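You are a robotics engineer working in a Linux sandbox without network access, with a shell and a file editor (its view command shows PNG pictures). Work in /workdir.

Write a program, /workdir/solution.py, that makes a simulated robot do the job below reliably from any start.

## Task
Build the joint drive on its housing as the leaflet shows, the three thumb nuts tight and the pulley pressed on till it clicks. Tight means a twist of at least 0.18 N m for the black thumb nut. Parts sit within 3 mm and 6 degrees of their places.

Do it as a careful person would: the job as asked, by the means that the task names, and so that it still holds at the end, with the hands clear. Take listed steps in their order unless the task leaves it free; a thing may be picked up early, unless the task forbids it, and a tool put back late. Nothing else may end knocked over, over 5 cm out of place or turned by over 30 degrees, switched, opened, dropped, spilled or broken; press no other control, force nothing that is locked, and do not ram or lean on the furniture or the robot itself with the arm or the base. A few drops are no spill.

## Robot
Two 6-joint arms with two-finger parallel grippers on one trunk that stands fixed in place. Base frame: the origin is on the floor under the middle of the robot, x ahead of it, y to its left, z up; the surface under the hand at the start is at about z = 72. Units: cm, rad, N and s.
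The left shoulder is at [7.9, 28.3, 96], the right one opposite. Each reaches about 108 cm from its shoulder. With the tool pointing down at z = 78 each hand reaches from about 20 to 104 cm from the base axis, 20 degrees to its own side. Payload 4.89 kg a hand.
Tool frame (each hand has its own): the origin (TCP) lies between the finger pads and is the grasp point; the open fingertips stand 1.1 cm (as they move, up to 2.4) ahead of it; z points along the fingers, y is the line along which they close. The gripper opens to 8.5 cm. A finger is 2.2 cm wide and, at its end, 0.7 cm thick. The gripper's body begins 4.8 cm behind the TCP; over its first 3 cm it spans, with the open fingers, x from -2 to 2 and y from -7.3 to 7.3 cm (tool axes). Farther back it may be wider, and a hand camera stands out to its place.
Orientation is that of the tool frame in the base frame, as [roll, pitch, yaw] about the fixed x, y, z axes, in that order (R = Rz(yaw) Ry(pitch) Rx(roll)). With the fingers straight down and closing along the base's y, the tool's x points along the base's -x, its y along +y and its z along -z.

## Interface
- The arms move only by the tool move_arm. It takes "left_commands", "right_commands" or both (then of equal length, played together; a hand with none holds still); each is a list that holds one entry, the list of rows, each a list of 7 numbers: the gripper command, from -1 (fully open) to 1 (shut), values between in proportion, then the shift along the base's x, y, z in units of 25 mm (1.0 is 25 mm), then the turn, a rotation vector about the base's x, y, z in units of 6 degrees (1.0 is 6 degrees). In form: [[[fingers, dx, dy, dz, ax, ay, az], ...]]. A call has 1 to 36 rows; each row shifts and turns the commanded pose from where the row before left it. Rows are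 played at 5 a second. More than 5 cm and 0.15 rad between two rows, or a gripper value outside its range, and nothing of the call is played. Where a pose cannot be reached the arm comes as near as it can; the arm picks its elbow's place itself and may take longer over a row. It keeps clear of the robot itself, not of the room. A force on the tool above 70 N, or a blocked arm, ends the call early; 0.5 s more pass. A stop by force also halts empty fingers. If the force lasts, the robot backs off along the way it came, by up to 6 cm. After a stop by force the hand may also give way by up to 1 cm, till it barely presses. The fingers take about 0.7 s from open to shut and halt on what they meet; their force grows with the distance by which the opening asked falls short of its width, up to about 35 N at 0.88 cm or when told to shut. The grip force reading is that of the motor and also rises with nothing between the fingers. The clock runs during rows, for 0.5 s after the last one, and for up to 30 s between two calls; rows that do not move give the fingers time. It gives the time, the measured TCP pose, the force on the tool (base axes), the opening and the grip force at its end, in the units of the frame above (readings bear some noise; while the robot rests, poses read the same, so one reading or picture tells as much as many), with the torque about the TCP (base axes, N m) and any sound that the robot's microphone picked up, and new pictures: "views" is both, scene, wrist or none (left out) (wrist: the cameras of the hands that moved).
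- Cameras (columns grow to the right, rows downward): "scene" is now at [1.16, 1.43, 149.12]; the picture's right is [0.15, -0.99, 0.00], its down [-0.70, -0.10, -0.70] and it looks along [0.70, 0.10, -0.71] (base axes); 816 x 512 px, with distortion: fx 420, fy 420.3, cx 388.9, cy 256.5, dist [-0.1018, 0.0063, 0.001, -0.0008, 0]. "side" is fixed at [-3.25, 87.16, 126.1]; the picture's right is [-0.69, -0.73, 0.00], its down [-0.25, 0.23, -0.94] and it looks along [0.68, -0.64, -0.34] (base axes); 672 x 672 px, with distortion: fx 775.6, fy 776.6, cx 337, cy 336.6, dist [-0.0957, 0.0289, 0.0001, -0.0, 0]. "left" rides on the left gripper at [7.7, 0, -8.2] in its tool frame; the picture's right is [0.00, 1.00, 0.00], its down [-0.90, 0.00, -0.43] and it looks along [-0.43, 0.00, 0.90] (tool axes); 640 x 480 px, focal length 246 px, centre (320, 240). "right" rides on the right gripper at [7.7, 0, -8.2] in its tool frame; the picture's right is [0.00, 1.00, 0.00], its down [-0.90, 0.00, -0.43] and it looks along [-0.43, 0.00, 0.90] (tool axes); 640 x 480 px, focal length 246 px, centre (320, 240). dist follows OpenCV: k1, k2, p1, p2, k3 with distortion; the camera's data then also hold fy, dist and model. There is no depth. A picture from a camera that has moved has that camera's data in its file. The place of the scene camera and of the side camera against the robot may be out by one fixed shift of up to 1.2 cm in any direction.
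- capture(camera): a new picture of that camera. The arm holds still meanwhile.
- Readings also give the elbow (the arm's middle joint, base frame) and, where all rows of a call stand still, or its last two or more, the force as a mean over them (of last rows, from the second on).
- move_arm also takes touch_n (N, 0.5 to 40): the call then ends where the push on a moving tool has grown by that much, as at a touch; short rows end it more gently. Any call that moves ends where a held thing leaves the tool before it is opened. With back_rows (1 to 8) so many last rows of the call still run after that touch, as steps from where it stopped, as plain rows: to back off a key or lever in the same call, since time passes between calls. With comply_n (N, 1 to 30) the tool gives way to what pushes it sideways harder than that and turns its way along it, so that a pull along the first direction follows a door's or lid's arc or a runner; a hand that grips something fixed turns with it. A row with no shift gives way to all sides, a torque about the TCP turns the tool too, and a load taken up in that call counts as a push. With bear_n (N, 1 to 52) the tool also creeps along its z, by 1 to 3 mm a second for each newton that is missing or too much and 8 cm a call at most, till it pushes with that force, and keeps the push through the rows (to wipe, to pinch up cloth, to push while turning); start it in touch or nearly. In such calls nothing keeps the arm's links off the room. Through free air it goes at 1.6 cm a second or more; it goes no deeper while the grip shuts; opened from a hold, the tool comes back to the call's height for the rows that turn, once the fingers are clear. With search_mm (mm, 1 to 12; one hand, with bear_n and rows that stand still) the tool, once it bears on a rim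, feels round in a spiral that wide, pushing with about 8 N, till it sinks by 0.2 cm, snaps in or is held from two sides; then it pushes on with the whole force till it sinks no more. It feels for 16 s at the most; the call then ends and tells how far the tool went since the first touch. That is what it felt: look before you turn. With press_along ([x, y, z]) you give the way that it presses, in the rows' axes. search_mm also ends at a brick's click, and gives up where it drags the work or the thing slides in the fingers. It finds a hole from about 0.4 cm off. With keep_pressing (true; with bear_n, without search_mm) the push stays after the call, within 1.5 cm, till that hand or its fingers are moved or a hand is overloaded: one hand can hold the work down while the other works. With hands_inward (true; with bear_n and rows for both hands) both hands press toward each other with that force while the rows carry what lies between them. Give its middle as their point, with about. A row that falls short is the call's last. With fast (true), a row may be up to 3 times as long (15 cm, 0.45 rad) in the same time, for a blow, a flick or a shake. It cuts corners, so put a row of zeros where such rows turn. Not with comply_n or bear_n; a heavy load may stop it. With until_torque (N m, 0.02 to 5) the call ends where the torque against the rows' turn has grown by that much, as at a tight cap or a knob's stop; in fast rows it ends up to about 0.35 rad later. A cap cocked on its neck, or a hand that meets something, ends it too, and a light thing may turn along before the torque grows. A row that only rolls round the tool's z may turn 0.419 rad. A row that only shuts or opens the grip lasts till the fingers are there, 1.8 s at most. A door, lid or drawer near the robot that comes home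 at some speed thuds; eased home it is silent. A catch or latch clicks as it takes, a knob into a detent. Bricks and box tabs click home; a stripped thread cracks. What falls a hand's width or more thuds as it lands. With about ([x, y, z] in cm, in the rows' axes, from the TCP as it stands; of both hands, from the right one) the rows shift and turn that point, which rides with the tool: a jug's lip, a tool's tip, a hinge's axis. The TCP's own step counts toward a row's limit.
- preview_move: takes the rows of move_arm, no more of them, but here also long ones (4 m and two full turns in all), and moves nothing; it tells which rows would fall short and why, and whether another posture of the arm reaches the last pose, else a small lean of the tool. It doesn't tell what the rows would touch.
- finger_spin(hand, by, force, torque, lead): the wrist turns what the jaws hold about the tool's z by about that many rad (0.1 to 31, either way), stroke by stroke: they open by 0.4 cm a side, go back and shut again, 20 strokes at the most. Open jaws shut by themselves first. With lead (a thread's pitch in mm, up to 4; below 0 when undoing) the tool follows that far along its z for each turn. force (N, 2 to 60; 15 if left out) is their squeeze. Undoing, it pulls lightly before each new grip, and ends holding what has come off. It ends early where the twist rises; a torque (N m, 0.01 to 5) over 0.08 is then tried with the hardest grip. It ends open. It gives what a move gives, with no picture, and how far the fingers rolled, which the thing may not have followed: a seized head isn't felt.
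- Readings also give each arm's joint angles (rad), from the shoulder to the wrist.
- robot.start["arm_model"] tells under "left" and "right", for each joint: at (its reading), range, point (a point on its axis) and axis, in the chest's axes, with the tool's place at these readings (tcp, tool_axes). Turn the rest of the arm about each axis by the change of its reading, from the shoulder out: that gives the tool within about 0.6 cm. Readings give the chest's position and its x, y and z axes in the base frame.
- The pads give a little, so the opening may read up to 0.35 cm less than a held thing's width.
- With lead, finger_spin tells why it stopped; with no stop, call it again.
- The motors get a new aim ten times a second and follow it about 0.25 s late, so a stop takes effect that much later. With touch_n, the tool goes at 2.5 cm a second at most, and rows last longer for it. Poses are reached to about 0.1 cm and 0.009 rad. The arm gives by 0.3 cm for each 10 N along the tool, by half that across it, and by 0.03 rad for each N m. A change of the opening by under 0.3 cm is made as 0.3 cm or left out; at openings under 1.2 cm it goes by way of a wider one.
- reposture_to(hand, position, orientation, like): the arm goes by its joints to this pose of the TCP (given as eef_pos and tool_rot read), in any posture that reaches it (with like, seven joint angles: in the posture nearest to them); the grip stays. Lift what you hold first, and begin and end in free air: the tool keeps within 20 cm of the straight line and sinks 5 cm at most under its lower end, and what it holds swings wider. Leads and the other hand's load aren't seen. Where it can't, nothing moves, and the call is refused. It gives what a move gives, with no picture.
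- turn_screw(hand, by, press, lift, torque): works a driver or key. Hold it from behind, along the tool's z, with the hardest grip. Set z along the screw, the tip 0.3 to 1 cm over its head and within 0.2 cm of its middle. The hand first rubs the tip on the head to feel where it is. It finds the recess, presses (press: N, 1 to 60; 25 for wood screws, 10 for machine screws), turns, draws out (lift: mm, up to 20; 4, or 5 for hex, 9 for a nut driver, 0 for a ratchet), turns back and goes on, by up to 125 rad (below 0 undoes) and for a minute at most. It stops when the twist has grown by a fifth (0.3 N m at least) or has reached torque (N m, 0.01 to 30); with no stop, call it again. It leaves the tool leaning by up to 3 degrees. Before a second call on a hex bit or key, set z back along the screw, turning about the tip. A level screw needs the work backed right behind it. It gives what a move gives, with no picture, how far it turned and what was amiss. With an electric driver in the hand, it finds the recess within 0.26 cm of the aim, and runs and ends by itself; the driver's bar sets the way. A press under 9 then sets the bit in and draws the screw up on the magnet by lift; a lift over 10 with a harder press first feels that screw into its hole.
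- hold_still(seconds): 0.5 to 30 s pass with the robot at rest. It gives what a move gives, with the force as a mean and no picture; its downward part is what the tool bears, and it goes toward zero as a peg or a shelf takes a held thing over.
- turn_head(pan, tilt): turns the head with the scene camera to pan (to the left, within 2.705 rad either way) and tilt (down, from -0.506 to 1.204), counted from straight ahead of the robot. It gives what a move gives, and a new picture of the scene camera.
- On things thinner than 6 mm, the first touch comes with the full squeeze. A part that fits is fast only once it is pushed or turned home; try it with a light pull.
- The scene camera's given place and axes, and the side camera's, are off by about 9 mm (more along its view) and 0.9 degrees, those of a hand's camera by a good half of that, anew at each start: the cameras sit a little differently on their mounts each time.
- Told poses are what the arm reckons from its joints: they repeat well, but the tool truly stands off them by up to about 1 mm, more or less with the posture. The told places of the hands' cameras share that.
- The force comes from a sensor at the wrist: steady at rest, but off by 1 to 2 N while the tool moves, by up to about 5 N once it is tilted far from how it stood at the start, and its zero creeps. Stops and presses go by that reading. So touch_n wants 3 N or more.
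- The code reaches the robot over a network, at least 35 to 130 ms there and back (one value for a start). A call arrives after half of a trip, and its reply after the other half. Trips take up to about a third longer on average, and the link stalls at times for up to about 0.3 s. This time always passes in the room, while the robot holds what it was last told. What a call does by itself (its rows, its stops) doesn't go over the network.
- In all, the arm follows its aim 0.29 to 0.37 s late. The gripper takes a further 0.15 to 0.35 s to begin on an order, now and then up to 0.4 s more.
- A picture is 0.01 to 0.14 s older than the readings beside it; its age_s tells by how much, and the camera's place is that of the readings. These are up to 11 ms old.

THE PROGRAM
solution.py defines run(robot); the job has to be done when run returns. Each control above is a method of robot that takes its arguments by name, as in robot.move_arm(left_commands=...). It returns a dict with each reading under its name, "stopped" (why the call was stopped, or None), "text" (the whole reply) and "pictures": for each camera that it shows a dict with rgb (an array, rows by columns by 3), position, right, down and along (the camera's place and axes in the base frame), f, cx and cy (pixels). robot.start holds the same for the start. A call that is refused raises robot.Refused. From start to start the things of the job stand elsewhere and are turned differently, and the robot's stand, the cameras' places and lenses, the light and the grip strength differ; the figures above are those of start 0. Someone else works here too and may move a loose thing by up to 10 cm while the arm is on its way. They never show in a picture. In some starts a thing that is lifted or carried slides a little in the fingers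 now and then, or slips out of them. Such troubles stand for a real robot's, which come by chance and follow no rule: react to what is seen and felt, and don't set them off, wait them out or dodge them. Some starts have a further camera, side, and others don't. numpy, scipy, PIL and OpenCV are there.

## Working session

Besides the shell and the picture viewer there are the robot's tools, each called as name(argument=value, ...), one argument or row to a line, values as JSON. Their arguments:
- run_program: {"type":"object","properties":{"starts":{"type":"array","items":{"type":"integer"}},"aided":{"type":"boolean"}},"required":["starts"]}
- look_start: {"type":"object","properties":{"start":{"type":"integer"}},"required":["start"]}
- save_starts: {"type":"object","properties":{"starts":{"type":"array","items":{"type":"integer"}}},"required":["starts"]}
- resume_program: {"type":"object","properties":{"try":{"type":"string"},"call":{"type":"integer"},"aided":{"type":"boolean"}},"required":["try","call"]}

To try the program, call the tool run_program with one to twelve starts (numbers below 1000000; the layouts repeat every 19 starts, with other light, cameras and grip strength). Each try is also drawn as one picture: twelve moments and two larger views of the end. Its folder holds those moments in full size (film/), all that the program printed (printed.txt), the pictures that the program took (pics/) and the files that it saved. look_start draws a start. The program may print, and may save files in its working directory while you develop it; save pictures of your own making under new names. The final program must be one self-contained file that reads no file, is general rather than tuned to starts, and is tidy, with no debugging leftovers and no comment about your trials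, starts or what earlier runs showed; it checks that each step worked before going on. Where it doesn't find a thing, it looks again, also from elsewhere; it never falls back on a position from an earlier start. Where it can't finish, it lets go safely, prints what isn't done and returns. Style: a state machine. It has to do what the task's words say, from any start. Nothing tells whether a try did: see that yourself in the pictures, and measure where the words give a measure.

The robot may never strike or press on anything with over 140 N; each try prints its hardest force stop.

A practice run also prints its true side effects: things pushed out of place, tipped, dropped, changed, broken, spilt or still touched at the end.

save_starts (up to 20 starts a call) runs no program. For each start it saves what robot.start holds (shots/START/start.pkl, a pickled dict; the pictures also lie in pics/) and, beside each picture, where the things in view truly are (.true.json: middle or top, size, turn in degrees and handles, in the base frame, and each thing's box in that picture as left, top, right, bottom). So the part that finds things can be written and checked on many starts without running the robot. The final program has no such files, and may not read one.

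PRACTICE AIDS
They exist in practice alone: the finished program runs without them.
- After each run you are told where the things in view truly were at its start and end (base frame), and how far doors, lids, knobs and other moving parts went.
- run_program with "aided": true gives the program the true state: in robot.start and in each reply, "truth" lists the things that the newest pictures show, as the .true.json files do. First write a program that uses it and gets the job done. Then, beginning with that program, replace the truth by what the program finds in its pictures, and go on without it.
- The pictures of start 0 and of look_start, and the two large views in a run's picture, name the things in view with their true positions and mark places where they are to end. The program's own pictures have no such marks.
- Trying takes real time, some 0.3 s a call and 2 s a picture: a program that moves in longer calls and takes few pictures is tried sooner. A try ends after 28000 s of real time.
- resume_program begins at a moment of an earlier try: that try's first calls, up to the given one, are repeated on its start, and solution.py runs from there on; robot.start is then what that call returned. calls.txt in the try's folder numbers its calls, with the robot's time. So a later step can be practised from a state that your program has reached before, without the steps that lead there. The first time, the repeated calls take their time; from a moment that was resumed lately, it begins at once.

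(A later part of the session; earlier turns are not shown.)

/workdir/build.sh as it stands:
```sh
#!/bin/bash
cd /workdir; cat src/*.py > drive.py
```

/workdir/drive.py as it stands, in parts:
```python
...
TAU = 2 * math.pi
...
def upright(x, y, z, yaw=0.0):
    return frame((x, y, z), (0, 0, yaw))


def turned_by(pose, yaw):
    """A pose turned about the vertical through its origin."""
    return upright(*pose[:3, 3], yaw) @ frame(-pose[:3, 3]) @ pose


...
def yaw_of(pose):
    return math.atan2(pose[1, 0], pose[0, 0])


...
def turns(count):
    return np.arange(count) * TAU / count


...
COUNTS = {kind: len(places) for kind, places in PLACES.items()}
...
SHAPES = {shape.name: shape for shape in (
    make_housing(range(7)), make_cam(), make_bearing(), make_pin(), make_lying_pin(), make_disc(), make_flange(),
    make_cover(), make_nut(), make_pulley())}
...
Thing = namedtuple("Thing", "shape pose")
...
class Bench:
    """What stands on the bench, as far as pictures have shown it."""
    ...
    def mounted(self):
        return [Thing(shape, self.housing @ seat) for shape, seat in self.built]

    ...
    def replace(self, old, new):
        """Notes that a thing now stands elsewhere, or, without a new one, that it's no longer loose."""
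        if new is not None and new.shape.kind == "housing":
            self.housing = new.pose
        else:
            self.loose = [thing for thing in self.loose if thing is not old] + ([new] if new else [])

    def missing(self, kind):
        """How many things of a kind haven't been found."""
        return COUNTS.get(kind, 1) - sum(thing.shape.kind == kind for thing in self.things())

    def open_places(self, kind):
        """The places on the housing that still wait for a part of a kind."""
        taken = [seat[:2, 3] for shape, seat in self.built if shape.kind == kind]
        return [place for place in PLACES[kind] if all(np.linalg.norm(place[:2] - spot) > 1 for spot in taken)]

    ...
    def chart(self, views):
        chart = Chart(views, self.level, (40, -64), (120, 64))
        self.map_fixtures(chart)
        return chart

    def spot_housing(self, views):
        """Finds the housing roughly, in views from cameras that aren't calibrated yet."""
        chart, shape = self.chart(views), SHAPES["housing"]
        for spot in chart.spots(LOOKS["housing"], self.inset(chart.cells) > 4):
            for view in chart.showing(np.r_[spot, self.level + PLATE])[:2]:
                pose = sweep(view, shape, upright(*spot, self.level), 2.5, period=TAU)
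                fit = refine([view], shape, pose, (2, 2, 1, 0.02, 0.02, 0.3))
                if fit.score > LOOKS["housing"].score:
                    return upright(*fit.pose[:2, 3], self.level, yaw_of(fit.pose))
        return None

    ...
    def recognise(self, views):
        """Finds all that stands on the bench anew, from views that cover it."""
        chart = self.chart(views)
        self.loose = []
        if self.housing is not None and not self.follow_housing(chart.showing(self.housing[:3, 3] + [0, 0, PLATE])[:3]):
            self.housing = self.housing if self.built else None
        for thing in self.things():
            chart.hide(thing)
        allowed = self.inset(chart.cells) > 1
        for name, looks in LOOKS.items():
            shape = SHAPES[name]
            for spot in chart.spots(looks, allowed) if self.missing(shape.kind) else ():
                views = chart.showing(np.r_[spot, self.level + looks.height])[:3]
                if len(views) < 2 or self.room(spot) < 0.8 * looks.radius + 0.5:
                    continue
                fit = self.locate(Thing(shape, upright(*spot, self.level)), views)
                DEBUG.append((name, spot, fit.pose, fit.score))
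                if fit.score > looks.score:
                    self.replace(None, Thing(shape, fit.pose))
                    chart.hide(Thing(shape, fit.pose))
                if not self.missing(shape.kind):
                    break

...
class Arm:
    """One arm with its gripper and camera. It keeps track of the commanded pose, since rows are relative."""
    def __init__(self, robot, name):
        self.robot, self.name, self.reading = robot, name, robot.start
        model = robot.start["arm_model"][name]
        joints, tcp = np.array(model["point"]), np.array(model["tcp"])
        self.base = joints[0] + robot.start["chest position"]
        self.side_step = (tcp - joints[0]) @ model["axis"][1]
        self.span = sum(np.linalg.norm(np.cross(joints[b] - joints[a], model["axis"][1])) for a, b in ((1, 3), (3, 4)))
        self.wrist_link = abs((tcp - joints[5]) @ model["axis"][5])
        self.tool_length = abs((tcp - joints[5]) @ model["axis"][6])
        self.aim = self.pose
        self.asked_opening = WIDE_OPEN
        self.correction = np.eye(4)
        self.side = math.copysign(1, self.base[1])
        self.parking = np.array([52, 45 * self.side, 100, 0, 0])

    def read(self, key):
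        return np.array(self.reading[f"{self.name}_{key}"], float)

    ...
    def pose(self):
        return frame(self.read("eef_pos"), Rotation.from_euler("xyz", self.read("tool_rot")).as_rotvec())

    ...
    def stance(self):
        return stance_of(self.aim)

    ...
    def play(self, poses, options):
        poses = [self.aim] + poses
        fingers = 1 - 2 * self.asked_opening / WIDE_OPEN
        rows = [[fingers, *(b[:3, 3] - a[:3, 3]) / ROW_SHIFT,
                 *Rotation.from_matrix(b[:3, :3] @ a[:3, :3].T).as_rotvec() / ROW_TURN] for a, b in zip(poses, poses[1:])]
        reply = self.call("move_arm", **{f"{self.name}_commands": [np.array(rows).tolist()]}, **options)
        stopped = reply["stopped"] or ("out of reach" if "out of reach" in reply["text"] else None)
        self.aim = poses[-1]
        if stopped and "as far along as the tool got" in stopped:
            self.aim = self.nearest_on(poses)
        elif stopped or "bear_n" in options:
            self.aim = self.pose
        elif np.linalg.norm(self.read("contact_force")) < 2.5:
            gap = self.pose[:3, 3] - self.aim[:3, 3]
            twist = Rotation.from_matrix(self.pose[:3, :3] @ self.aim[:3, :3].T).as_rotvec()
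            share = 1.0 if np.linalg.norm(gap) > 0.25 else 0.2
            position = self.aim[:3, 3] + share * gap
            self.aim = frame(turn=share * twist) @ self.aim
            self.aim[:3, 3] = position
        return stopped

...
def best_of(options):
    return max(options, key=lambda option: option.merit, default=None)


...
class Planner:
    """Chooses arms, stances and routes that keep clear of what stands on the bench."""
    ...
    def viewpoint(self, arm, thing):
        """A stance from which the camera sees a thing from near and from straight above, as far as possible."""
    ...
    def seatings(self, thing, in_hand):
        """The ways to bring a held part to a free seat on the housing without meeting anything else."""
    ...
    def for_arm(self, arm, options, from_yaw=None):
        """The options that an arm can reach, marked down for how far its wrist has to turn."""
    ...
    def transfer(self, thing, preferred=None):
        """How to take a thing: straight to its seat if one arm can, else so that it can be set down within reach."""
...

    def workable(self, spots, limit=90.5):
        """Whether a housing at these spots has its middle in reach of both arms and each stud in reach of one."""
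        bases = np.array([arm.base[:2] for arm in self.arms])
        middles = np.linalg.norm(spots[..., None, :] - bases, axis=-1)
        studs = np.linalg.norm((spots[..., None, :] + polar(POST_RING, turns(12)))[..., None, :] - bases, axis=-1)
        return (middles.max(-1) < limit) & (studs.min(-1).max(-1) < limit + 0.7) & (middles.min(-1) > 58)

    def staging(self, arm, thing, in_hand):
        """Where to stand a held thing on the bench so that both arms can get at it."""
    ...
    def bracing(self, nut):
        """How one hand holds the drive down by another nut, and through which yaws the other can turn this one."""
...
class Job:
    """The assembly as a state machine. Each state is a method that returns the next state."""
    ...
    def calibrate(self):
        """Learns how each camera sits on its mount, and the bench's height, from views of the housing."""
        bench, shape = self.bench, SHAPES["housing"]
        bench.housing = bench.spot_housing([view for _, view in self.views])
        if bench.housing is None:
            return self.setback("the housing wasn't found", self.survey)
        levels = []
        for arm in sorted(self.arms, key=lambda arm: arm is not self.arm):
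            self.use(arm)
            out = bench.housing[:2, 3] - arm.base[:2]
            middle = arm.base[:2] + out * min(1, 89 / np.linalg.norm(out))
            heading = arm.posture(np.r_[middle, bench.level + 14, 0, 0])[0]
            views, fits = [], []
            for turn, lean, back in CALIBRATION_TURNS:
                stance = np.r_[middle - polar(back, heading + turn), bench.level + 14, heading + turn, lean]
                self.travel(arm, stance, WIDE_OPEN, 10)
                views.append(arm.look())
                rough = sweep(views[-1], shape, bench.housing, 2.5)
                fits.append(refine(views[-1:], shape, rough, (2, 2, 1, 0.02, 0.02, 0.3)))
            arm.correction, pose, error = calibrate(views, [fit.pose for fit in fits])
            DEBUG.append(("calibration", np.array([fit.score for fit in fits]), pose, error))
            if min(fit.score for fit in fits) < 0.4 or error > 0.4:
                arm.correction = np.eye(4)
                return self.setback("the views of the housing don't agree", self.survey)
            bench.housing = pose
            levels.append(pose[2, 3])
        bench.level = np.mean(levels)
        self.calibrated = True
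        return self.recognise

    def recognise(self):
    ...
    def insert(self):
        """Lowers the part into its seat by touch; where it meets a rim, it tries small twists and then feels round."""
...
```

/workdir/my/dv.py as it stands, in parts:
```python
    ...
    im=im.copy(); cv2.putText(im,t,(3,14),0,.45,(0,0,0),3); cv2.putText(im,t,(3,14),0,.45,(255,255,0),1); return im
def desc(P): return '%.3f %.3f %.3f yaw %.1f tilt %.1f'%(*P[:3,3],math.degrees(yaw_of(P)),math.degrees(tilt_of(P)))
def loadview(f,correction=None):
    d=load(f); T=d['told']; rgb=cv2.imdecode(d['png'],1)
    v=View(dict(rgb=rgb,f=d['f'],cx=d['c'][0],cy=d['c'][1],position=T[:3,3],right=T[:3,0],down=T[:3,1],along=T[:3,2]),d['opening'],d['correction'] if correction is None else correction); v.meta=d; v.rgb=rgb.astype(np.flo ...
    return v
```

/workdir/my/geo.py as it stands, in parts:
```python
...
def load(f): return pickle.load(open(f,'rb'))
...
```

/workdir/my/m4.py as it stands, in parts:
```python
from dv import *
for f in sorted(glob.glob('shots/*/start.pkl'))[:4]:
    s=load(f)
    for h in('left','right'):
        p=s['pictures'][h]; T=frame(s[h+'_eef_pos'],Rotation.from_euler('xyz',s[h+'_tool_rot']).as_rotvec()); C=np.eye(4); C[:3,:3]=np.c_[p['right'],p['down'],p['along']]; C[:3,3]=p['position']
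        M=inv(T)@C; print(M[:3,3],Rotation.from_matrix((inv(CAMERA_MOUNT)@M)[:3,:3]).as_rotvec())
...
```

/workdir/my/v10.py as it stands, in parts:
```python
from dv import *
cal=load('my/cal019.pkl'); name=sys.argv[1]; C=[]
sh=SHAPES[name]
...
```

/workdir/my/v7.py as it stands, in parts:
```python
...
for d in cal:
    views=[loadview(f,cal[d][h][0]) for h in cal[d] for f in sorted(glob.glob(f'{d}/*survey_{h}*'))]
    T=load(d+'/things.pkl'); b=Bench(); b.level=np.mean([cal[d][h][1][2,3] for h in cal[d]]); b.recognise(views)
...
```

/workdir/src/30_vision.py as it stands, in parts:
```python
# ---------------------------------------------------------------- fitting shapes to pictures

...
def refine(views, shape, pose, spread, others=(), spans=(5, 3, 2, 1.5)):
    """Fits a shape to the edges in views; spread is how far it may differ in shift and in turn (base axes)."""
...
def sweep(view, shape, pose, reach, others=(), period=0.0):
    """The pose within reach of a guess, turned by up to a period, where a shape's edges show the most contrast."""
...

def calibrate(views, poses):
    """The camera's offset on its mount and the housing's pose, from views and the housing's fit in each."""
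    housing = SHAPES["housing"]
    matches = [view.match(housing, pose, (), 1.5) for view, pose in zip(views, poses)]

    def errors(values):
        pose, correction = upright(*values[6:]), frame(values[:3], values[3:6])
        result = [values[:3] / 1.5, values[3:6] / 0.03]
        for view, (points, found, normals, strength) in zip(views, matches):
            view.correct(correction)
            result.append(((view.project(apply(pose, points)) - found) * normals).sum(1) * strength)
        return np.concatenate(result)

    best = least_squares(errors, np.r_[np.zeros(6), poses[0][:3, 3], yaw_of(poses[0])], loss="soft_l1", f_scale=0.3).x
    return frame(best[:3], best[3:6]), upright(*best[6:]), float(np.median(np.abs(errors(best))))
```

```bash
        if not self.holds():
            self.let_go(arm, above)
            return self.setback(f"the {shape.name} isn't between the fingers", self.survey)
        view = arm.look()
        rough = inv(view.tool) @ self.thing.pose
        rough[1, 3] = 0
        fit = self.measure_hold(view, view.tool @ rough)
        hold = fit.pose if fit.score > 0.5 else rough
        self.in_hand = hold @ inv(self.thing.pose) @ tool_frame(grasp.stance) @ grasp.in_hand
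        self.misses = 0
        return self.carry if self.plan.direct else self.set_down

    def set_down(self):
        """Stands the held thing on a free spot that both arms reach."""
        arm, shape = self.arm, SHAPES[self.thing.shape.kind]
        staging = self.planner.staging(arm, self.thing, self.in_hand)
        if not staging:
            self.let_go(arm, 3)
            return self.setback(f"no free spot for the {shape.name}", self.survey)
        arrived = self.travel(arm, raised(staging.stance, 1.2), floor=1.5)
        if not self.holds():
            return self.setback(f"the {shape.name} slipped out of the fingers", self.recover)
        if arrived:
            arm.move(raised(staging.stance, -0.6), step=0.2, touch_n=5)
        self.let_go(arm, shape.height - GRIPS[shape.name].height + 1.5)
        self.bench.replace(self.thing, Thing(shape, staging.target))
        return self.choose if arrived else self.setback(f"the {shape.name} didn't get to its spot", self.survey)

    def carry(self):
        """Brings the held part over a free seat."""
        arm, shape = self.arm, self.thing.shape
        options = self.planner.seatings(self.thing, self.in_hand)
        placing = best_of(self.planner.for_arm(arm, options, arm.unwound(arm.stance)[3]))
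        if not placing:
            return self.setback(f"this hand can't seat the {shape.name}", self.set_down)
        self.seat = placing.target
        top = max(thing.pose[2, 3] + thing.shape.height for thing in self.bench.mounted() + self.bench.things()[-1:])
        above = max(3.3, top + 0.9 - self.bench.level - self.seat[2, 3])
        arrived = self.travel(arm, raised(placing.stance, above), floor=3)
        if not self.holds():
            return self.setback(f"the {shape.name} slipped out of the fingers", self.recover)
        return self.align if arrived else self.setback(f"the {shape.name} didn't get to its seat", self.set_down)

    def align(self):
        """Sees in one picture where the housing stands and how the part sits in the hand."""
        arm, bench, shape = self.arm, self.bench, self.thing.shape
        view = arm.look()
        fit = self.measure_hold(view, view.tool @ self.in_hand)
        change = inv(self.in_hand) @ fit.pose
        if fit.score < 0.45 or np.linalg.norm(change[:3, 3]) > 0.15:
            return self.setback(f"the {shape.name} has slid in the fingers", self.set_down)
        self.in_hand = self.in_hand @ upright(*change[:3, 3] / 2, yaw_of(change) / 2)
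        before = bench.housing
        if not bench.follow_housing([view], [Thing(shape, view.tool @ self.in_hand)]):
            return self.setback("the housing isn't where it was", self.set_down)
        return self.carry if np.linalg.norm(bench.housing[:2, 3] - before[:2, 3]) > 1.0 else self.insert

    def insert(self):
        """Lowers the part into its seat by touch; where it meets a rim, it tries small twists and then feels round."""
        arm, kind = self.arm, self.thing.shape.kind
        limit, start = SEATED_WITHIN.get(kind, 0.17), 2.0
        for twist in (0, *TRIAL_TWISTS.get(kind, ())):
            seat = (upright(0, 0, 0, math.radians(twist)) @ self.seat if kind == "cam"
                    else self.seat @ upright(0, 0, 0, math.radians(twist)))
            height = self.lower(stance_for(self.bench.housing @ seat, self.in_hand), start)
            DEBUG.append(("insert " + kind, np.array([twist]), seat, height))
            if height < limit or not self.holds():
                break
            start = height + 0.35
            arm.move(raised(arm.stance, 0.35))
        if height >= limit and self.holds():
            stance = stance_for(self.bench.housing @ self.seat, self.in_hand)
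            self.lower(stance, start)
            arm.move(rest=3, bear_n=10, search_mm=3)
            height = arm.pose[2, 3] - stance[2]
            DEBUG.append(("search " + kind, np.array([0]), seat, height))
        if not self.holds():
            return self.setback(f"the {kind} slipped out of the fingers", self.recover)
        if height < limit:
            return {"nut": self.spin, "pulley": self.press}.get(kind, self.release)
        arm.move(raised(arm.stance, 2.5), step=0.8)
        self.misses += 1
        return self.setback(f"the {kind} didn't go in", self.carry if self.misses < 2 else self.set_down)

    def spin(self):
        """Runs the nut down its stud, short of its seat, where the housing would turn along."""
        arm, turned = self.arm, 0.0
        heading = arm.posture(arm.stance)[0]
        while True:
            yaw = arm.unwound(arm.stance)[3]
            goal = max(heading - WRIST_RANGE, yaw - (FREE_SPIN - turned))
            snug = self.stroke(arm, goal, SNUG)
            turned += yaw - arm.unwound(arm.stance)[3]
            if snug or turned > FREE_SPIN - FLAT or not self.holds():
                break
            self.regrip(arm, heading + WRIST_RANGE)
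        yaw = arm.stance[3] + TAU / 16 - yaw_of(self.bench.housing)
        self.seat = upright(*self.seat[:2, 3], NUT_SEAT + 0.08, yaw)
        return self.release

    def press(self):
        """Pushes the pulley home on the flange's tip."""
        arm, home = self.arm, stance_for(self.bench.housing @ self.seat, self.in_hand)[2]
        for force in (28, 36, 44):
            arm.move(rest=10, bear_n=force)
            DEBUG.append(("press", np.array([force]), self.seat, arm.pose[2, 3] - home))
            if "snap" in arm.reading["text"] or "click" in arm.reading["text"]:
                return self.release
        if arm.pose[2, 3] < home + 0.08:
            return self.release
        return self.setback("the pulley didn't click", self.press)

    def release(self):
        """Lets go of the seated part and sees that it has stayed."""
        arm, bench, shape = self.arm, self.bench, self.thing.shape
        self.let_go(arm, 4.5)
        bench.replace(self.thing, None)
        bench.built.append((shape, self.seat))
        if not self.sits(len(bench.built) - 1, arm.look()) and not self.sits(len(bench.built) - 1, self.overview()):
            bench.built.pop()
            return self.setback(f"the {shape.name} isn't on its seat", self.survey)
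        print(f"{shape.name} mounted")
        self.setbacks, self.doubted_neighbours = 0, False
        return self.choose

    def sits(self, index, view):
        """Whether a view shows a mounted part on its seat."""
        bench = self.bench
        bench.follow_housing([view])
        mounted = bench.mounted()
        shape, pose = mounted.pop(index)
        others = mounted + [Thing(SHAPES["housing"], bench.housing)]
        if shape.kind == "nut":
            pose = sweep(view, shape, pose, 0, others, shape.symmetry)
        fit = refine([view], shape, pose, (0.2, 0.2, 0, 0, 0, 0.1), others, spans=(4, 2, 1.5))
        DEBUG.append(("sits " + shape.name, np.array([0]), inv(pose) @ fit.pose, fit.score))
        return fit.score > 0.4 and np.linalg.norm(fit.pose[:2, 3] - pose[:2, 3]) < 0.3

    def overview(self):
        """A view of the drive from above."""
        arm, bench = self.arm, self.bench
        for ahead in (7, 4, 0, -4):
            heading = arm.posture(np.r_[bench.housing[:3, 3], 0, 0])[0]
            stance = np.r_[bench.housing[:2, 3] + polar(ahead, heading), bench.level + 17, heading, 0]
            if arm.reaches(stance):
                break
        self.travel(arm, stance, WIDE_OPEN)
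        return arm.look()

    def tighten(self):
        """Turns the next nut tight while the other hand holds the drive down."""
        bench = self.bench
        index = [k for k, (shape, _) in enumerate(bench.built) if shape.kind == "nut"][self.tightened]
        bracing = self.planner.bracing(bench.mounted()[index])
        if not bracing:
            return self.setback("the drive can't be held while the nut is turned", self.survey)
        arm, holder = bracing.worker, bracing.holder
        self.use(arm)
        self.travel(arm, raised(grasp_stance(bench.mounted()[index], bracing.most_yaw - FLAT / 2), 4.5), 3.8)
        view = arm.look()
        before = bench.housing
        bench.follow_housing([view])
        if np.linalg.norm(bench.housing[:2, 3] - before[:2, 3]) > 0.7:
            return self.setback("the housing has shifted", self.tighten)
        shape, pose = bench.mounted()[index]
        fit = refine([view], shape, sweep(view, shape, pose, 0, period=shape.symmetry), (0.1, 0.1, 0.05, 0, 0, 0.2))
        DEBUG.append(("tighten nut", np.array([0]), inv(pose) @ fit.pose, fit.score))
        if fit.score < 0.4:
            return self.setback("the nut wasn't seen on its stud", self.survey)
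        yaw = bracing.most_yaw - (bracing.most_yaw - yaw_of(fit.pose) - TAU / 16) % FLAT
        stance = grasp_stance(Thing(shape, pose), yaw)
        arm.move(raised(stance, 2), rest=1)
        arm.move(stance, step=0.5, touch_n=6)
        idle = arm.read("ft_torque")[2]
        arm.set_fingers(0)
        self.thing = Thing(shape, pose)
        twist = 0.0
        rest = bracing.stance + np.r_[(bench.housing - before)[:2, 3], 0, 0, 0]
        if self.holds() and self.hold_down(holder, rest):
            for _ in range(20):
                snug = self.stroke(arm, bracing.least_yaw, SNUG)
                self.regrip(arm, bracing.most_yaw)
                if snug:
                    self.stroke(arm, arm.unwound(arm.stance)[3] - 1.05, TIGHT, pace=0.03)
                    twist = abs(arm.read("ft_torque")[2] - idle)
                    if twist > TIGHT_ENOUGH:
                        break
                    self.regrip(arm, bracing.most_yaw)
        arm.set_fingers(GRIPS["nut"].width + 1.2)
        self.withdraw(holder)
        arm.move(raised(arm.stance, 4.5), step=1.2)
        if twist <= TIGHT_ENOUGH:
            return self.setback("the nut didn't get tight", self.tighten)
        print(f"nut tightened to {twist:.2f} N m")
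        bench.built[index] = shape, upright(*bench.built[index][1][:2, 3], NUT_SEAT)
        self.tightened += 1
        self.setbacks = 0
        return self.choose

    def hold_down(self, holder, stance):
        """Brings shut fingers in from the side and presses them on a nut's top. Tells whether they found it."""
        if not self.travel(holder, stance + np.r_[polar(-10, stance[3]), 5, 0, 0], 0.0, 12):
            return False
        holder.move(raised(stance, 1.5), step=2, rest=1)
        holder.move(raised(stance, -0.6), step=0.2, touch_n=4)
        DEBUG.append(("hold", np.array([0]), holder.pose, holder.pose[2, 3] - stance[2]))
        if abs(holder.pose[2, 3] - stance[2]) > 0.45:
            return False
        holder.move(rest=4, bear_n=18, press_along=[0, 0, -1], keep_pressing=True)
        return True

    def withdraw(self, holder):
        if np.linalg.norm(holder.stance[:3] - holder.parking[:3]) > 1:
            holder.move(raised(holder.stance, 2), holder.stance + np.r_[polar(-10, holder.stance[3]), 5, 0, 0], step=2)
            self.park(holder)

    # ------------------------------------------------------------ states: ending

    def recover(self):
        """Gets the hand clear after a part was lost, and looks for it."""
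        if self.in_hand is not None and self.holds():
            return self.set_down
        self.in_hand = None
        self.arm.move(raised(self.arm.stance, 4), step=1.5)
        return self.survey

    def finish(self):
        """Sees that the parts on top are still in place, and takes the hands away."""
        view = self.overview()
        amiss = [shape.name for k, (shape, _) in enumerate(self.bench.built)
                 if shape.kind in ("cover", "nut", "pulley") and not self.sits(k, view)]
        self.park(self.arm)
        print(f"not seen in place at the end: {', '.join(amiss)}" if amiss else "the joint drive is built")

    def give_up(self):
        if self.in_hand is not None and self.holds():
            self.set_down()
        for arm in self.arms:
            if np.linalg.norm(arm.stance[:3] - arm.parking[:3]) > 1:
                self.let_go(arm, 4)
                self.park(arm)
        print(f"not done: mounting {', '.join(self.steps_left()) or 'nothing'}; "
              f"tightening {COUNTS['nut'] - self.tightened} nuts")


def run(robot):
    Job(robot).run()
E
./build.sh; python3 -c "import drive"
```

```text
(no output)
```

```bash
cd /workdir; cat > my/p1.py <<'E'
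from dv import *
class R: pass
R.start=load(sorted(glob.glob('shots/*/start.pkl'))[0])
cal=load('my/cal019.pkl')
if not os.path.exists('my/benches.pkl'):
    B={}
    for d in cal:
        views=[loadview(f,cal[d][h][0]) for h in cal[d] for f in sorted(glob.glob(f'{d}/*survey_{h}*'))]
        b=Bench(); b.level=72.05; P=b.spot_housing([loadview(v.file) for v in views]); b.recognise(views); print(d,desc(P),desc(b.housing),[k for k in COUNTS if b.missing(k)])
        B[int(d[-2:])]=b
    pickle.dump(B,open('my/benches.pkl','wb'))
B=load('my/benches.pkl')
for k,b in B.items():
    if len(sys.argv)>1 and str(k) not in sys.argv: continue
    arms=[Arm(R,'left'),Arm(R,'right')]; pl=Planner(b,arms); arm=None; out=[]; t0=time.time()
    todo=[kind for kind,c in COUNTS.items() for _ in range(c)]
    if not pl.workable(b.housing[:2,3]): todo=['housing']+todo
    for kind in todo:
        for n in range(3):
            th=Thing(SHAPES['housing'],b.housing) if kind=='housing' else [t for t in b.loose if t.shape.kind==kind][-1]
            p=pl.transfer(th,arm)
            if not p: out.append('NOPLAN '+kind); break
            arm=p.arm; v=pl.viewpoint(arm,th)
            if not v: out.append('NOVIEW')
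            if p.direct:
                s=best_of(pl.for_arm(arm,pl.seatings(th,p.grasp.in_hand))); b.replace(th,None); b.built.append((th.shape,s.target))
                out.append('%s.%s %.1f/%.1f x%.1f'%(kind[:3],arm.name[0],p.grasp.merit,s.merit,p.grasp.in_hand[0,3])); break
            s=pl.staging(arm,th,p.grasp.in_hand); b.replace(th,Thing(SHAPES[kind],s.target)); out.append('STAGE %s.%s L%.2f %s>%s'%(kind[:3],arm.name[0],p.grasp.stance[4],th.pose[:2,3].round(),s.target[:2,3].round()))
            if kind=='housing': break
        if kind=='nut' and not b.open_places('nut'):
            for t in b.mounted()[-3:]:
                br=pl.bracing(t); out.append('NOBRACE' if not br else 'brace %s %.1f yaw%.0f'%(br.worker.name[0],br.merit,math.degrees(br.stance[3])))
    print(k,'%.0fs'%(time.time()-t0),'; '.join(out))
E
python3 my/p1.py
```

```text
runs/019_start19 80.619 8.453 72.050 yaw 122.8 tilt 0.0 80.981 8.785 72.050 yaw 122.9 tilt 0.0 []
runs/019_start20 77.481 -1.880 72.050 yaw 38.2 tilt 0.0 77.456 -2.185 72.050 yaw 38.4 tilt 0.0 []
runs/019_start23 80.591 5.511 72.050 yaw -88.8 tilt 0.0 80.982 5.480 72.050 yaw -88.2 tilt 0.0 []
runs/019_start25 81.974 -15.448 72.050 yaw -45.2 tilt 0.0 82.236 -15.681 72.050 yaw -45.6 tilt 0.0 []
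runs/019_start27 92.797 6.649 72.050 yaw -94.3 tilt 0.0 93.410 7.132 72.050 yaw -93.8 tilt 0.0 []
runs/019_start30 71.231 16.256 72.050 yaw -0.4 tilt 0.0 71.580 16.010 72.050 yaw -0.2 tilt 0.0 []
runs/019_start34 72.693 -5.333 72.050 yaw -64.3 tilt 0.0 72.932 -5.005 72.050 yaw -64.5 tilt 0.0 []
runs/019_start36 76.361 5.571 72.050 yaw -66.2 tilt 0.0 76.884 5.130 72.050 yaw -15.3 tilt 0.0 []
19 12s STAGE hou.l L0.00 [81.  9.]>[78.  8.]; cam.l 2.1/2.8 x0.0; bea.r 2.5/2.8 x0.0; STAGE pin.l L0.12 [93. 13.]>[66. -2.]; pin.l 2.5/2.8 x0.0; pin.l 2.5/2.8 x0.0; pin.l 2.5/2.8 x0.0; STAGE pin.l L0.25 [98. 11.]>[68. 18.]; pin.l 2.5/2.7 x-0.0; pin.l 2.3/2.8 x-0.5; pin.l 2.5/2.4 x0.0; pin.l 2.4/2.5 x0.3; dis.l 2.4/1.5 x0.0; STAGE fla.r L0.12 [ 95. -20.]>[ 70. -14.]; fla.r 2.5/2.8 x0.0; cov.l 2.5/2.7 x0.0; STAGE nut.l L0.12 [92.  7.]>[78. -8.]; nut.l 2.5/2.8 x0.0; nut.r 2.5/2.8 x0.0; nut.l 2.5/2.8 x0.0; brace l 4.2 yaw75; brace r 4.2 yaw-75; brace l 4.1 yaw75; STAGE pul.l L0.38 [94. -2.]>[77. -9.]; pul.l 2.5/2.8 x0.0
20 12s cam.r 2.4/2.8 x0.0; bea.r 2.5/2.8 x0.0; pin.r 2.5/2.8 x0.0; pin.r 2.5/2.8 x-0.0; pin.r 2.5/2.8 x0.0; pin.r 2.3/2.6 x0.0; pin.r 2.4/2.6 x0.3; STAGE pin.r L0.25 [90.  5.]>[74. 12.]; pin.r 2.3/2.7 x0.5; pin.r 2.4/2.5 x-0.3; dis.r 2.5/1.4 x-0.0; fla.r 2.5/2.8 x0.0; cov.l 2.5/2.8 x0.0; nut.r 2.5/2.8 x0.0; nut.r 2.5/2.8 x0.0; nut.r 2.5/2.8 x0.0; brace r 4.2 yaw-75; brace l 4.2 yaw75; brace l 4.1 yaw75; pul.r 2.5/2.8 x0.0
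23 11s cam.l 2.4/2.7 x0.0; bea.l 2.5/2.8 x0.0; pin.l 2.1/2.8 x0.0; pin.l 2.5/2.8 x-0.0; pin.l 2.5/2.8 x-0.0; pin.l 2.5/2.6 x-0.0; STAGE pin.l L0.12 [97. 25.]>[71. 16.]; pin.l 2.5/2.6 x-0.0; pin.l 2.3/2.8 x0.5; pin.l 2.4/2.6 x-0.3; STAGE dis.r L0.12 [ 94. -18.]>[ 70. -18.]; dis.r 2.5/1.4 x0.0; fla.r 2.5/2.8 x0.0; cov.l 2.5/2.7 x0.0; STAGE nut.r L0.38 [97. -6.]>[77. -9.]; nut.r 2.5/2.8 x0.0; nut.l 2.5/2.8 x0.0; nut.l 2.5/2.8 x0.0; brace r 4.2 yaw-75; brace l 4.0 yaw75; brace l 4.2 yaw75; STAGE pul.r L0.12 [92. -8.]>[ 76. -10.]; pul.r 2.5/2.8 x0.0
25 9s STAGE hou.r L0.00 [ 82. -16.]>[76. -9.]; cam.l 2.4/2.7 x0.0; bea.l 2.5/2.8 x0.0; pin.l 2.4/2.8 x0.0; pin.l 2.5/2.8 x-0.0; pin.l 2.5/2.7 x0.0; pin.l 2.5/2.7 x0.0; pin.l 2.3/2.8 x0.4; pin.l 2.4/2.6 x-0.3; pin.l 2.5/2.4 x0.0; dis.r 2.5/1.4 x0.0; fla.r 2.5/2.8 x0.0; cov.l 2.5/2.7 x0.0; nut.r 2.5/2.8 x0.0; nut.r 2.5/2.8 x-0.0; nut.r 2.5/2.8 x0.0; brace r 4.2 yaw-75; brace l 4.3 yaw75; brace l 4.2 yaw75; pul.r 2.5/2.8 x-0.0
27 10s STAGE hou.l L0.25 [93.  7.]>[ 72. -15.]; cam.r 2.3/2.7 x0.0; bea.r 2.5/2.8 x0.0; pin.r 2.4/2.8 x0.0; pin.l 2.5/2.8 x-0.0; pin.l 2.5/2.6 x0.0; pin.l 2.1/2.7 x-0.3; pin.l 2.3/2.7 x0.5; STAGE pin.l L0.00 [82. 30.]>[66. 21.]; pin.r 2.5/2.8 x0.0; STAGE pin.l L0.00 [94. 32.]>[66. 21.]; pin.r 2.4/2.5 x-0.3; dis.r 2.5/1.4 x0.0; STAGE fla.r L0.12 [ 96. -24.]>[80.  4.]; fla.r 2.5/2.8 x0.0; cov.r 2.5/2.8 x0.0; nut.l 2.5/2.8 x-0.0; nut.r 2.4/2.8 x-0.0; nut.r 2.5/2.8 x0.0; brace r 4.2 yaw-75; brace l 4.2 yaw75; brace r 4.1 yaw-75; pul.r 2.5/2.8 x0.0
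30 11s cam.l 2.4/2.8 x-0.0; bea.l 2.5/2.8 x0.0; pin.l 2.5/2.8 x0.0; pin.l 2.5/2.8 x0.0; pin.l 2.5/2.8 x-0.0; pin.l 2.5/2.6 x0.0; pin.l 2.3/2.7 x0.5; pin.l 2.4/2.6 x0.3; pin.l 2.4/2.5 x-0.3; dis.l 2.5/1.4 x0.0; fla.r 2.5/2.8 x-0.0; cov.l 2.5/2.8 x-0.0; nut.l 2.4/2.8 x0.0; nut.l 2.4/2.8 x0.0; nut.l 2.5/2.8 x0.0; brace r 4.2 yaw-75; brace r 4.2 yaw-75; brace l 4.1 yaw75; pul.l 2.5/2.8 x0.0
34 11s cam.l 2.5/2.7 x-0.0; bea.r 2.5/2.8 x0.0; pin.r 2.5/2.8 x0.0; pin.r 2.4/2.8 x0.0; pin.r 2.5/2.8 x0.0; pin.r 2.5/2.6 x0.0; pin.r 2.5/2.6 x0.0; pin.r 2.3/2.7 x0.4; pin.r 2.4/2.6 x-0.3; dis.r 2.5/1.4 x0.0; fla.r 2.5/2.8 x0.0; cov.l 2.4/2.8 x0.0; STAGE nut.l L0.12 [89. -1.]>[76. 10.]; nut.l 2.5/2.8 x0.0; nut.r 2.5/2.8 x0.0; nut.r 2.5/2.8 x0.0; brace r 4.2 yaw-75; brace l 4.2 yaw75; brace l 4.2 yaw75; pul.r 2.5/2.8 x-0.0
36 9s cam.r 2.3/2.7 x0.0; STAGE bea.r L0.12 [92. -5.]>[ 72. -10.]; bea.r 2.5/2.8 x0.0; pin.r 2.5/2.8 x-0.0; pin.r 2.5/2.8 x0.0; pin.l 2.5/2.8 x0.0; pin.l 2.5/2.6 x0.0; pin.l 2.3/2.7 x0.4; pin.l 2.3/2.6 x0.3; pin.l 2.4/2.5 x-0.3; dis.r 2.5/1.4 x0.0; fla.r 2.5/2.8 x0.0; cov.l 2.5/2.8 x0.0; nut.l 2.5/2.8 x0.0; nut.l 2.5/2.8 x0.0; nut.l 2.5/2.8 x0.0; brace l 4.2 yaw75; brace r 3.7 yaw-90; brace r 4.2 yaw-75; pul.l 2.5/2.8 x0.0
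```

```bash
cd /workdir; python3 - <<'E'
s=open('src/60_job.py').read()
s=s.replace('''                rough = sweep(views[-1], shape, bench.housing, 2.5)
                fits.append(refine(views[-1:], shape, rough, (2, 2, 1, 0.02, 0.02, 0.3)))
''','''                fits.append(fit_uncalibrated(views[-1], fits[0].pose if fits else bench.housing, not fits))
''')
s=s.replace('''        bench, shape = self.bench, SHAPES["housing"]
        bench.housing = bench.spot''','''        bench = self.bench
        bench.housing = bench.spot''')
open('src/60_job.py','w').write(s)
s=open('src/30_vision.py').read()
s=s.replace('''def calibrate(''','''def fit_uncalibrated(view, pose, any_yaw):
    """Fits the housing near a pose, allowing for a camera's unknown offset. Its posts and holes repeat in turns."""
    shape = SHAPES["housing"]
    spread = (2, 2, 1, 0.02, 0.02, 0.3)
    fit = refine([view], shape, sweep(view, shape, pose, 2.5, period=TAU * any_yaw), spread)
    if any_yaw:
        fit = max((refine([view], shape, turned_by(fit.pose, yaw), spread, spans=(3, 1.5)) for yaw in turns(21)),
                  key=lambda fit: fit.score)
    return fit


def calibrate(''')
open('src/30_vision.py','w').write(s)
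s=open('src/35_bench.py').read()
s=s.replace('''        chart, shape = self.chart(views), SHAPES["housing"]
''','''        chart = self.chart(views)
''').replace('''                pose = sweep(view, shape, upright(*spot, self.level), 2.5, period=TAU)
                fit = refine([view], shape, pose, (2, 2, 1, 0.02, 0.02, 0.3))
''','''                fit = fit_uncalibrated(view, upright(*spot, self.level), True)
''')
open('src/35_bench.py','w').write(s)
s=open('src/50_plan.py').read()
s=s.replace("def workable(self, spots, limit=90.5)","def workable(self, spots, limit=91.3)").replace("(middles.max(-1) < limit) & (studs.min(-1).max(-1) < limit + 0.7)","(middles.max(-1) < limit + 0.5) & (studs.min(-1).max(-1) < limit)")
open('src/50_plan.py','w').write(s)
E
./build.sh
cat > devrun.py <<'E'
"""Development harness: logs every call, keeps the views and the states."""
import pickle, time, sys, math, traceback, numpy as np, cv2
import drive
from drive import *
np.set_printoptions(precision=2,suppress=True,linewidth=220)
LOG=None
def log(*a): print(*a,file=LOG,flush=True)
def desc(P): return '%.2f %.2f %.2f y%.1f'%(*P[:3,3],math.degrees(yaw_of(P)))
class Logged:
    def __init__(s,robot):
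        s.r=robot; s.start=robot.start; s.Refused=robot.Refused; s.n=0; s.truth=robot.start.get('truth'); s.last=robot.start; s.pic=None
    def __getattr__(s,name):
        def f(**k):
            o=getattr(s.r,name)(**k); s.n+=1
            if o.get('truth'): s.truth=o['truth']
            if name=='capture': s.pic=o['pictures'][k['camera']]
            elif 't' in o:
                s.last=o
                h=k.get('hand') or ('left' if 'left_commands' in k else 'right')
                extra=[l for l in o['text'].split('\n') if not l.startswith(('left_','right_','chest','head','t:','left joints','right joints'))]
                opts={a:b for a,b in k.items() if not a.endswith('_commands') and a!='hand'}
                rows=k.get(h+'_commands')
                log(f"  #{s.n} t{o['t']} {h[0]} n{len(rows[0]) if rows else ''} {opts or ''}",o[h+'_eef_pos'],'yaw %.1f'%((np.degrees(o[h+'_tool_rot'][2])+360)%360-180),'F',o[h+'_contact_force'],'T',o[h+'_ft_torque'][2],'w',o[h+'_opening'],' | '.join(e.replace("the force on the tool changed by as much as was asked; the commanded pose now lies on the row's line, as far along as the tool got",'TOUCH') for e in extra))
            return o
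        return f
class Debug(list):
    def append(s,e): log('    >',e[0],np.asarray(e[1]),desc(e[2]),'%.2f'%e[3])
def start(robot,resume=None,state=None):
    global LOG
    LOG=open('log.txt','w'); R=Logged(robot); drive.DEBUG=Debug(); job=Job(R); cur=['start']
    look=Arm.look
    def mylook(arm):
        v=look(arm); ok,png=cv2.imencode('.jpg' if False else '.png',R.pic['rgb'].astype(np.uint8)); name=job.thing.shape.name.replace(' ','') if job.thing else 'none'
        f=f'{R.n:04d}_{cur[0]}_{name}.vw'
        pickle.dump(dict(png=png,told=v.told,f=v.focal,c=v.centre,opening=v.opening,correction=arm.correction,arm=arm.name,pose=arm.pose,aim=arm.aim,truth=R.truth,in_hand=job.in_hand,H=job.bench.housing,level=job.bench.level,built=[(a.name,b) for a,b in job.bench.built],loose=[(a.name,b) for a,b in job.bench.loose]),open(f,'wb'))
        log('   ',f,'tool-eef',(inv(arm.pose)@v.tool)[:3,3],'aim-eef',(arm.aim-arm.pose)[:3,3]); return v
    Arm.look=mylook
    def myprint(*a): log('PRINT',*a); 
    drive.print=myprint
    def wrapstate(name):
        fn=getattr(Job,name)
        def g(self):
            cur[0]=name; log(f'== {name} (after call {R.n})',job.thing.shape.name if job.thing else '')
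            if name in('choose','survey','tighten','carry','set_down'):
                d={k:v for k,v in job.__dict__.items() if k not in('robot','views','planner','arms','arm','plan')}
                d['_arms']=[(a.correction,a.aim,a.asked_opening) for a in job.arms]; d['_arm']=job.arm and job.arms.index(job.arm); d['_n']=R.n
                pickle.dump(d,open(f'state_{R.n:04d}_{name}.pkl','wb'))
            return fn(self)
        setattr(Job,name,g)
    for name in STATES:
        if hasattr(Job,name): wrapstate(name)
    if resume:
        d=pickle.load(open(resume,'rb'))
        for a,x in zip(job.arms,d.pop('_arms')): a.correction,a.aim,a.asked_opening=x
        k=d.pop('_arm'); job.arm=None if k is None else job.arms[k]; R.n=d.pop('_n'); job.__dict__.update(d); job.planner.bench=job.bench
        first=getattr(job,state or resume.rsplit('_',1)[1][:-4]); sv=job.survey; 
        def once():
            del job.survey; return first
        job.survey=once
    t0=time.time()
    try: job.run()
    except Exception: log(traceback.format_exc()); print(traceback.format_exc()[-900:])
    L=open('log.txt').read().split('\n'); P=[l[6:] for l in L if l.startswith('PRINT')]
    print('t',R.last['t'],'real %.0f'%(time.time()-t0),'calls',R.n,'|',' | '.join(p for p in P if 'mounted' not in p)[-700:])
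STATES='survey calibrate recognise choose look pick set_down carry align insert spin press release tighten recover finish give_up inspect'.split()
E
cat > solution.py <<'E'
import sys; sys.path.insert(0,'/workdir')
import devrun
def run(robot): devrun.start(robot)
E
```

```text
(no output)
```

run_program(
  starts=[11,13],
  aided=true,
)

```text
start 11: the program ran to its end; ended at 1280 s after 677 calls; force stops 0; side effects: none; picture: runs/020_start11/film.png
truly, at the start (base frame, cm): drive housing middle [71.5, 16.8, 76.6], turned 0.0 degrees; brass cam middle [85.8, 20.8, 72.5], turned -74.0 degrees; ball bearing middle [83.6, 0.9, 72.5], turned -115.0 degrees; orange lobed disc middle [62.4, 1.0, 73.1], turned 38.0 degrees; steel pin middle [70.3, 29.7, 73.2], turned 136.0 degrees; steel pin middle [58.6, 24.7, 73.2], turned 20.0 degrees; steel pin middle [68.7, 43.2, 73.2], turned 1.0 degrees; steel pin middle [82.6, 42.0, 73.2], turned 97.0 degrees; steel pin middle [53.5, 28.7, 73.2], turned -118.0 degrees; steel pin middle [60.3, 12.6, 73.2], turned -86.0 degrees; steel pin middle [80.7, 8.0, 73.2], turned 96.0 degrees; blue output flange middle [60.4, -27.8, 74.1], turned 169.0 degrees; white cover middle [80.0, 31.6, 72.9], turned -65.0 degrees; black thumb nut middle [82.0, 12.6, 73.0], turned -120.0 degrees; black thumb nut middle [83.0, -5.3, 73.0], turned -171.0 degrees; black thumb nut middle [76.4, -4.5, 73.0], turned -16.0 degrees
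truly, at the end (base frame, cm): drive housing middle [70.1, 17.5, 76.6], turned -30.0 degrees; brass cam middle [70.0, 16.7, 78.0], turned -32.0 degrees; ball bearing middle [70.0, 16.7, 78.0], turned -134.0 degrees; orange lobed disc middle [70.0, 16.7, 78.6], turned 29.0 degrees; steel pin middle [65.7, 17.2, 77.9], turned 142.0 degrees; steel pin middle [73.4, 18.3, 77.9], turned 3.0 degrees; steel pin middle [70.3, 12.9, 77.9], turned -59.0 degrees; steel pin middle [73.1, 14.9, 77.9], turned 3.0 degrees; steel pin middle [70.9, 20.7, 77.9], turned -87.0 degrees; steel pin middle [67.5, 20.2, 77.9], turned -109.0 degrees; steel pin middle [67.0, 14.0, 77.9], turned 93.0 degrees; blue output flange middle [69.7, 16.9, 80.6], turned 149.0 degrees; white cover middle [70.4, 15.7, 80.6], turned -151.0 degrees; black thumb nut middle [64.0, 16.9, 81.4], turned 114.0 degrees; black thumb nut middle [72.6, 21.8, 81.4], turned 116.0 degrees; black thumb nut middle [72.5, 11.9, 81.4], turned -96.0 degrees
t 1279.5 real 3595 calls 677 | setback: something near the pin has moved | setback: the nut has slid in the fingers | setback: the nut didn't go in | setback: the nut didn't go in | setback: the nut didn't get tight | setback: the nut wasn't seen on its stud | setback: the nut wasn't seen on its stud | setback: the nut wasn't seen on its stud | setback: the nut wasn't seen on its stud | setback: the nut wasn't seen on its stud | setback: the nut wasn't seen on its stud | setback: the nut wasn't seen on its stud | setback: the nut wasn't seen on its stud | setback: the nut wasn't seen on its stud | setback: the nut wasn't seen on its stud | not done: mounting pulley; tightening 3 nuts

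start 13: the program did not end by itself; ended at 23021 s after 15496 calls; force stops 0; side effects: drive nut is still touched; picture: runs/020_start13/film.png
truly, at the start (base frame, cm): drive housing middle [77.9, 7.6, 76.6], turned -96.0 degrees; brass cam middle [66.6, 23.5, 72.5], turned 148.0 degrees; ball bearing middle [87.4, -5.1, 72.5], turned -83.0 degrees; orange lobed disc middle [77.6, -5.3, 73.1], turned 31.0 degrees; steel pin middle [87.0, 9.1, 73.2], turned 59.0 degrees; steel pin middle [68.4, 18.8, 73.2], turned 9.0 degrees; steel pin middle [62.6, 20.0, 73.2], turned -58.0 degrees; steel pin middle [65.7, 38.8, 73.2], turned -29.0 degrees; steel pin middle [60.5, 8.5, 73.2], turned -19.0 degrees; steel pin middle [64.8, 12.3, 73.2], turned -89.0 degrees; steel pin middle [91.0, 37.9, 73.2], turned 25.0 degrees; blue output flange middle [88.2, -21.2, 74.1], turned -22.0 degrees; white cover middle [87.4, 25.4, 72.9], turned 117.0 degrees; black thumb nut middle [75.8, 18.0, 73.0], turned -72.0 degrees; black thumb nut middle [71.9, -27.9, 73.0], turned 75.0 degrees; black thumb nut middle [65.5, -27.3, 73.0], turned -120.0 degrees
truly, at the end (base frame, cm): drive housing middle [78.0, 7.4, 76.6], turned -105.0 degrees; brass cam middle [77.2, 7.3, 78.0], turned -104.0 degrees; ball bearing middle [77.2, 7.3, 78.0], turned -100.0 degrees; orange lobed disc middle [77.2, 7.3, 78.6], turned 14.0 degrees; steel pin middle [79.8, 10.7, 77.9], turned 42.0 degrees; steel pin middle [73.6, 6.0, 77.9], turned -55.0 degrees; steel pin middle [76.2, 3.8, 77.9], turned -39.0 degrees; steel pin middle [73.7, 9.5, 77.9], turned -72.0 degrees; steel pin middle [81.2, 7.5, 77.9], turned -34.0 degrees; steel pin middle [76.5, 11.5, 77.9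], turned -141.0 degrees; steel pin middle [79.6, 4.4, 77.9], turned -4.0 degrees; blue output flange middle [77.3, 7.6, 80.6], turned 15.0 degrees; white cover middle [76.3, 6.6, 80.6], turned 135.0 degrees; black thumb nut middle [73.2, 3.6, 81.4], turned -74.0 degrees; black thumb nut middle [66.5, -22.5, 73.0], turned 67.0 degrees; black thumb nut middle [75.8, 13.1, 81.4], turned -159.0 degrees
```

```bash
cd /workdir; grep -n "==\|PRINT\|>" runs/020_start13/log.txt | awk '/insert nut|search nut|== spin/' | head; echo; n=$(grep -n "== spin" runs/020_start13/log.txt | tail -1 | cut -d: -f1); sed -n "$((n-22)),$((n+16))p" runs/020_start13/log.txt | cut -c1-230
```

```text
482:    > insert nut [0] 4.94 -2.85 8.90 y-167.1 0.05
483:== spin (after call 231) nut
539:    > insert nut [0] -4.94 -2.85 8.90 y154.3 0.08
540:== spin (after call 270) nut

  #260 t490.2 l n17  [51.97, 45.09, 99.89] yaw 0.2 F [0.3, -0.3, -0.1] T 0.0 w 3.2 
  #261 t493.1 r n11  [73.2, -27.2, 79.29] yaw 0.9 F [-0.1, -0.5, 1.1] T 0.02 w 8.53 
    0262_look_nut.vw tool-eef [-0.03  0.02  0.01] aim-eef [ 0.01  0.01 -0.02]
    > top nut [ 65.52 -27.35] 65.51 -27.33 72.04 y14.7 0.97
    > still pulley [ 70.   -15.04] 70.00 -15.00 72.04 y0.0 0.91
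    > still nut [ 71.85 -27.99] 71.85 -27.97 72.04 y30.4 0.96
== pick (after call 262) nut
  #263 t495.5 r n6  [65.43, -27.43, 77.57] yaw -8.0 F [0.1, 0.0, 0.2] T 0.01 w 4.25 
  #264 t497.1 r n5 {'touch_n': 6} [65.48, -27.35, 75.29] yaw -8.0 F [-0.1, -0.1, 0.6] T 0.01 w 4.25 
  #265 t499.2 r n1  [65.49, -27.35, 75.29] yaw -8.0 F [-0.1, -0.2, 0.6] T 0.0 w 2.41 
    0266_pick_nut.vw tool-eef [ 0.02 -0.01 -0.  ] aim-eef [0.01 0.01 0.01]
    > held nut [-0.03  0.    3.25] -0.04 -0.01 3.25 y157.0 0.89
== carry (after call 266) nut
  #267 t503.0 r n15  [75.83, 12.97, 87.53] yaw 26.6 F [-0.4, -0.3, 0.1] T 0.0 w 2.41 
== align (after call 267) nut
    0268_align_nut.vw tool-eef [0.02 0.01 0.02] aim-eef [-0.05 -0.03 -0.02]
    > held nut [-0.04 -0.01  3.25] -0.05 -0.02 3.26 y156.9 0.94
    > housing 0 77.35 7.47 71.99 y-104.6 0.96
== insert (after call 268) nut
  #269 t504.1 r n2  [75.81, 12.96, 86.15] yaw 26.6 F [-0.6, -0.3, -0.2] T 0.0 w 2.41 
  #270 t507.2 r n12 {'touch_n': 5} [75.78, 12.95, 84.23] yaw 26.6 F [-0.7, -0.9, 0.8] T 0.01 w 2.41 stopped in row 12 (right hand): TOUCH
    > insert nut [0] -4.94 -2.85 8.90 y154.3 0.08
== spin (after call 270) nut
  #271 t509.5 r n8 {'until_torque': 0.1} [75.83, 13.0, 84.18] yaw -136.9 F [0.5, 3.4, 1.9] T 0.03 w 2.41 
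  #272 t510.7 r n1  [75.82, 12.98, 84.15] yaw -136.6 F [-0.4, 0.2, -0.1] T 0.0 w 3.43 
  #273 t514.2 r n14  [75.82, 12.95, 84.13] yaw 178.5 F [-0.3, -0.2, -0.4] T -0.01 w 3.43 
  #274 t515.4 r n1  [75.8, 13.0, 84.16] yaw 178.5 F [0.2, 2.0, 0.0] T 0.03 w 2.41 
  #275 t519.5 r n15 {'until_torque': 0.1} [75.81, 13.01, 84.07] yaw -136.9 F [0.0, 0.6, 2.7] T 0.03 w 2.41 
  #276 t520.9 r n1  [75.87, 12.98, 83.93] yaw -136.7 F [-0.1, -0.3, -0.2] T 0.01 w 3.43 
  #277 t524.4 r n14  [75.82, 12.94, 83.92] yaw 178.4 F [-0.1, -0.7, 0.0] T 0.02 w 3.43 
  #278 t525.6 r n1  [75.83, 13.01, 83.98] yaw 178.3 F [0.1, 1.9, 0.0] T 0.01 w 2.41 
  #279 t529.8 r n15 {'until_torque': 0.1} [75.82, 13.03, 83.93] yaw -136.7 F [0.3, 2.8, 0.9] T 0.02 w 2.41 
  #280 t531.0 r n1  [75.81, 12.91, 83.86] yaw -136.8 F [-0.1, 0.0, 0.4] T 0.0 w 3.43 
  #281 t534.5 r n14  [75.82, 12.95, 83.86] yaw 178.4 F [-0.1, -0.1, 0.6] T 0.0 w 3.43 
  #282 t535.7 r n1  [75.81, 13.05, 83.85] yaw 178.3 F [0.6, 2.6, -0.2] T 0.02 w 2.41 
  #283 t539.4 r n15 {'until_torque': 0.1} [75.81, 13.07, 83.79] yaw -137.0 F [0.8, 3.0, 0.5] T 0.03 w 2.41 
  #284 t540.6 r n1  [75.8, 13.03, 83.67] yaw -136.6 F [-0.4, -0.4, 0.0] T 0.0 w 3.43 
  #285 t544.1 r n14  [75.85, 12.97, 83.67] yaw 178.3 F [-0.2, -0.7, 0.0] T 0.01 w 3.43 
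  #286 t545.3 r n1  [75.82, 13.1, 83.71] yaw 178.3 F [0.2, 2.2, -0.2] T 0.01 w 2.41 
```

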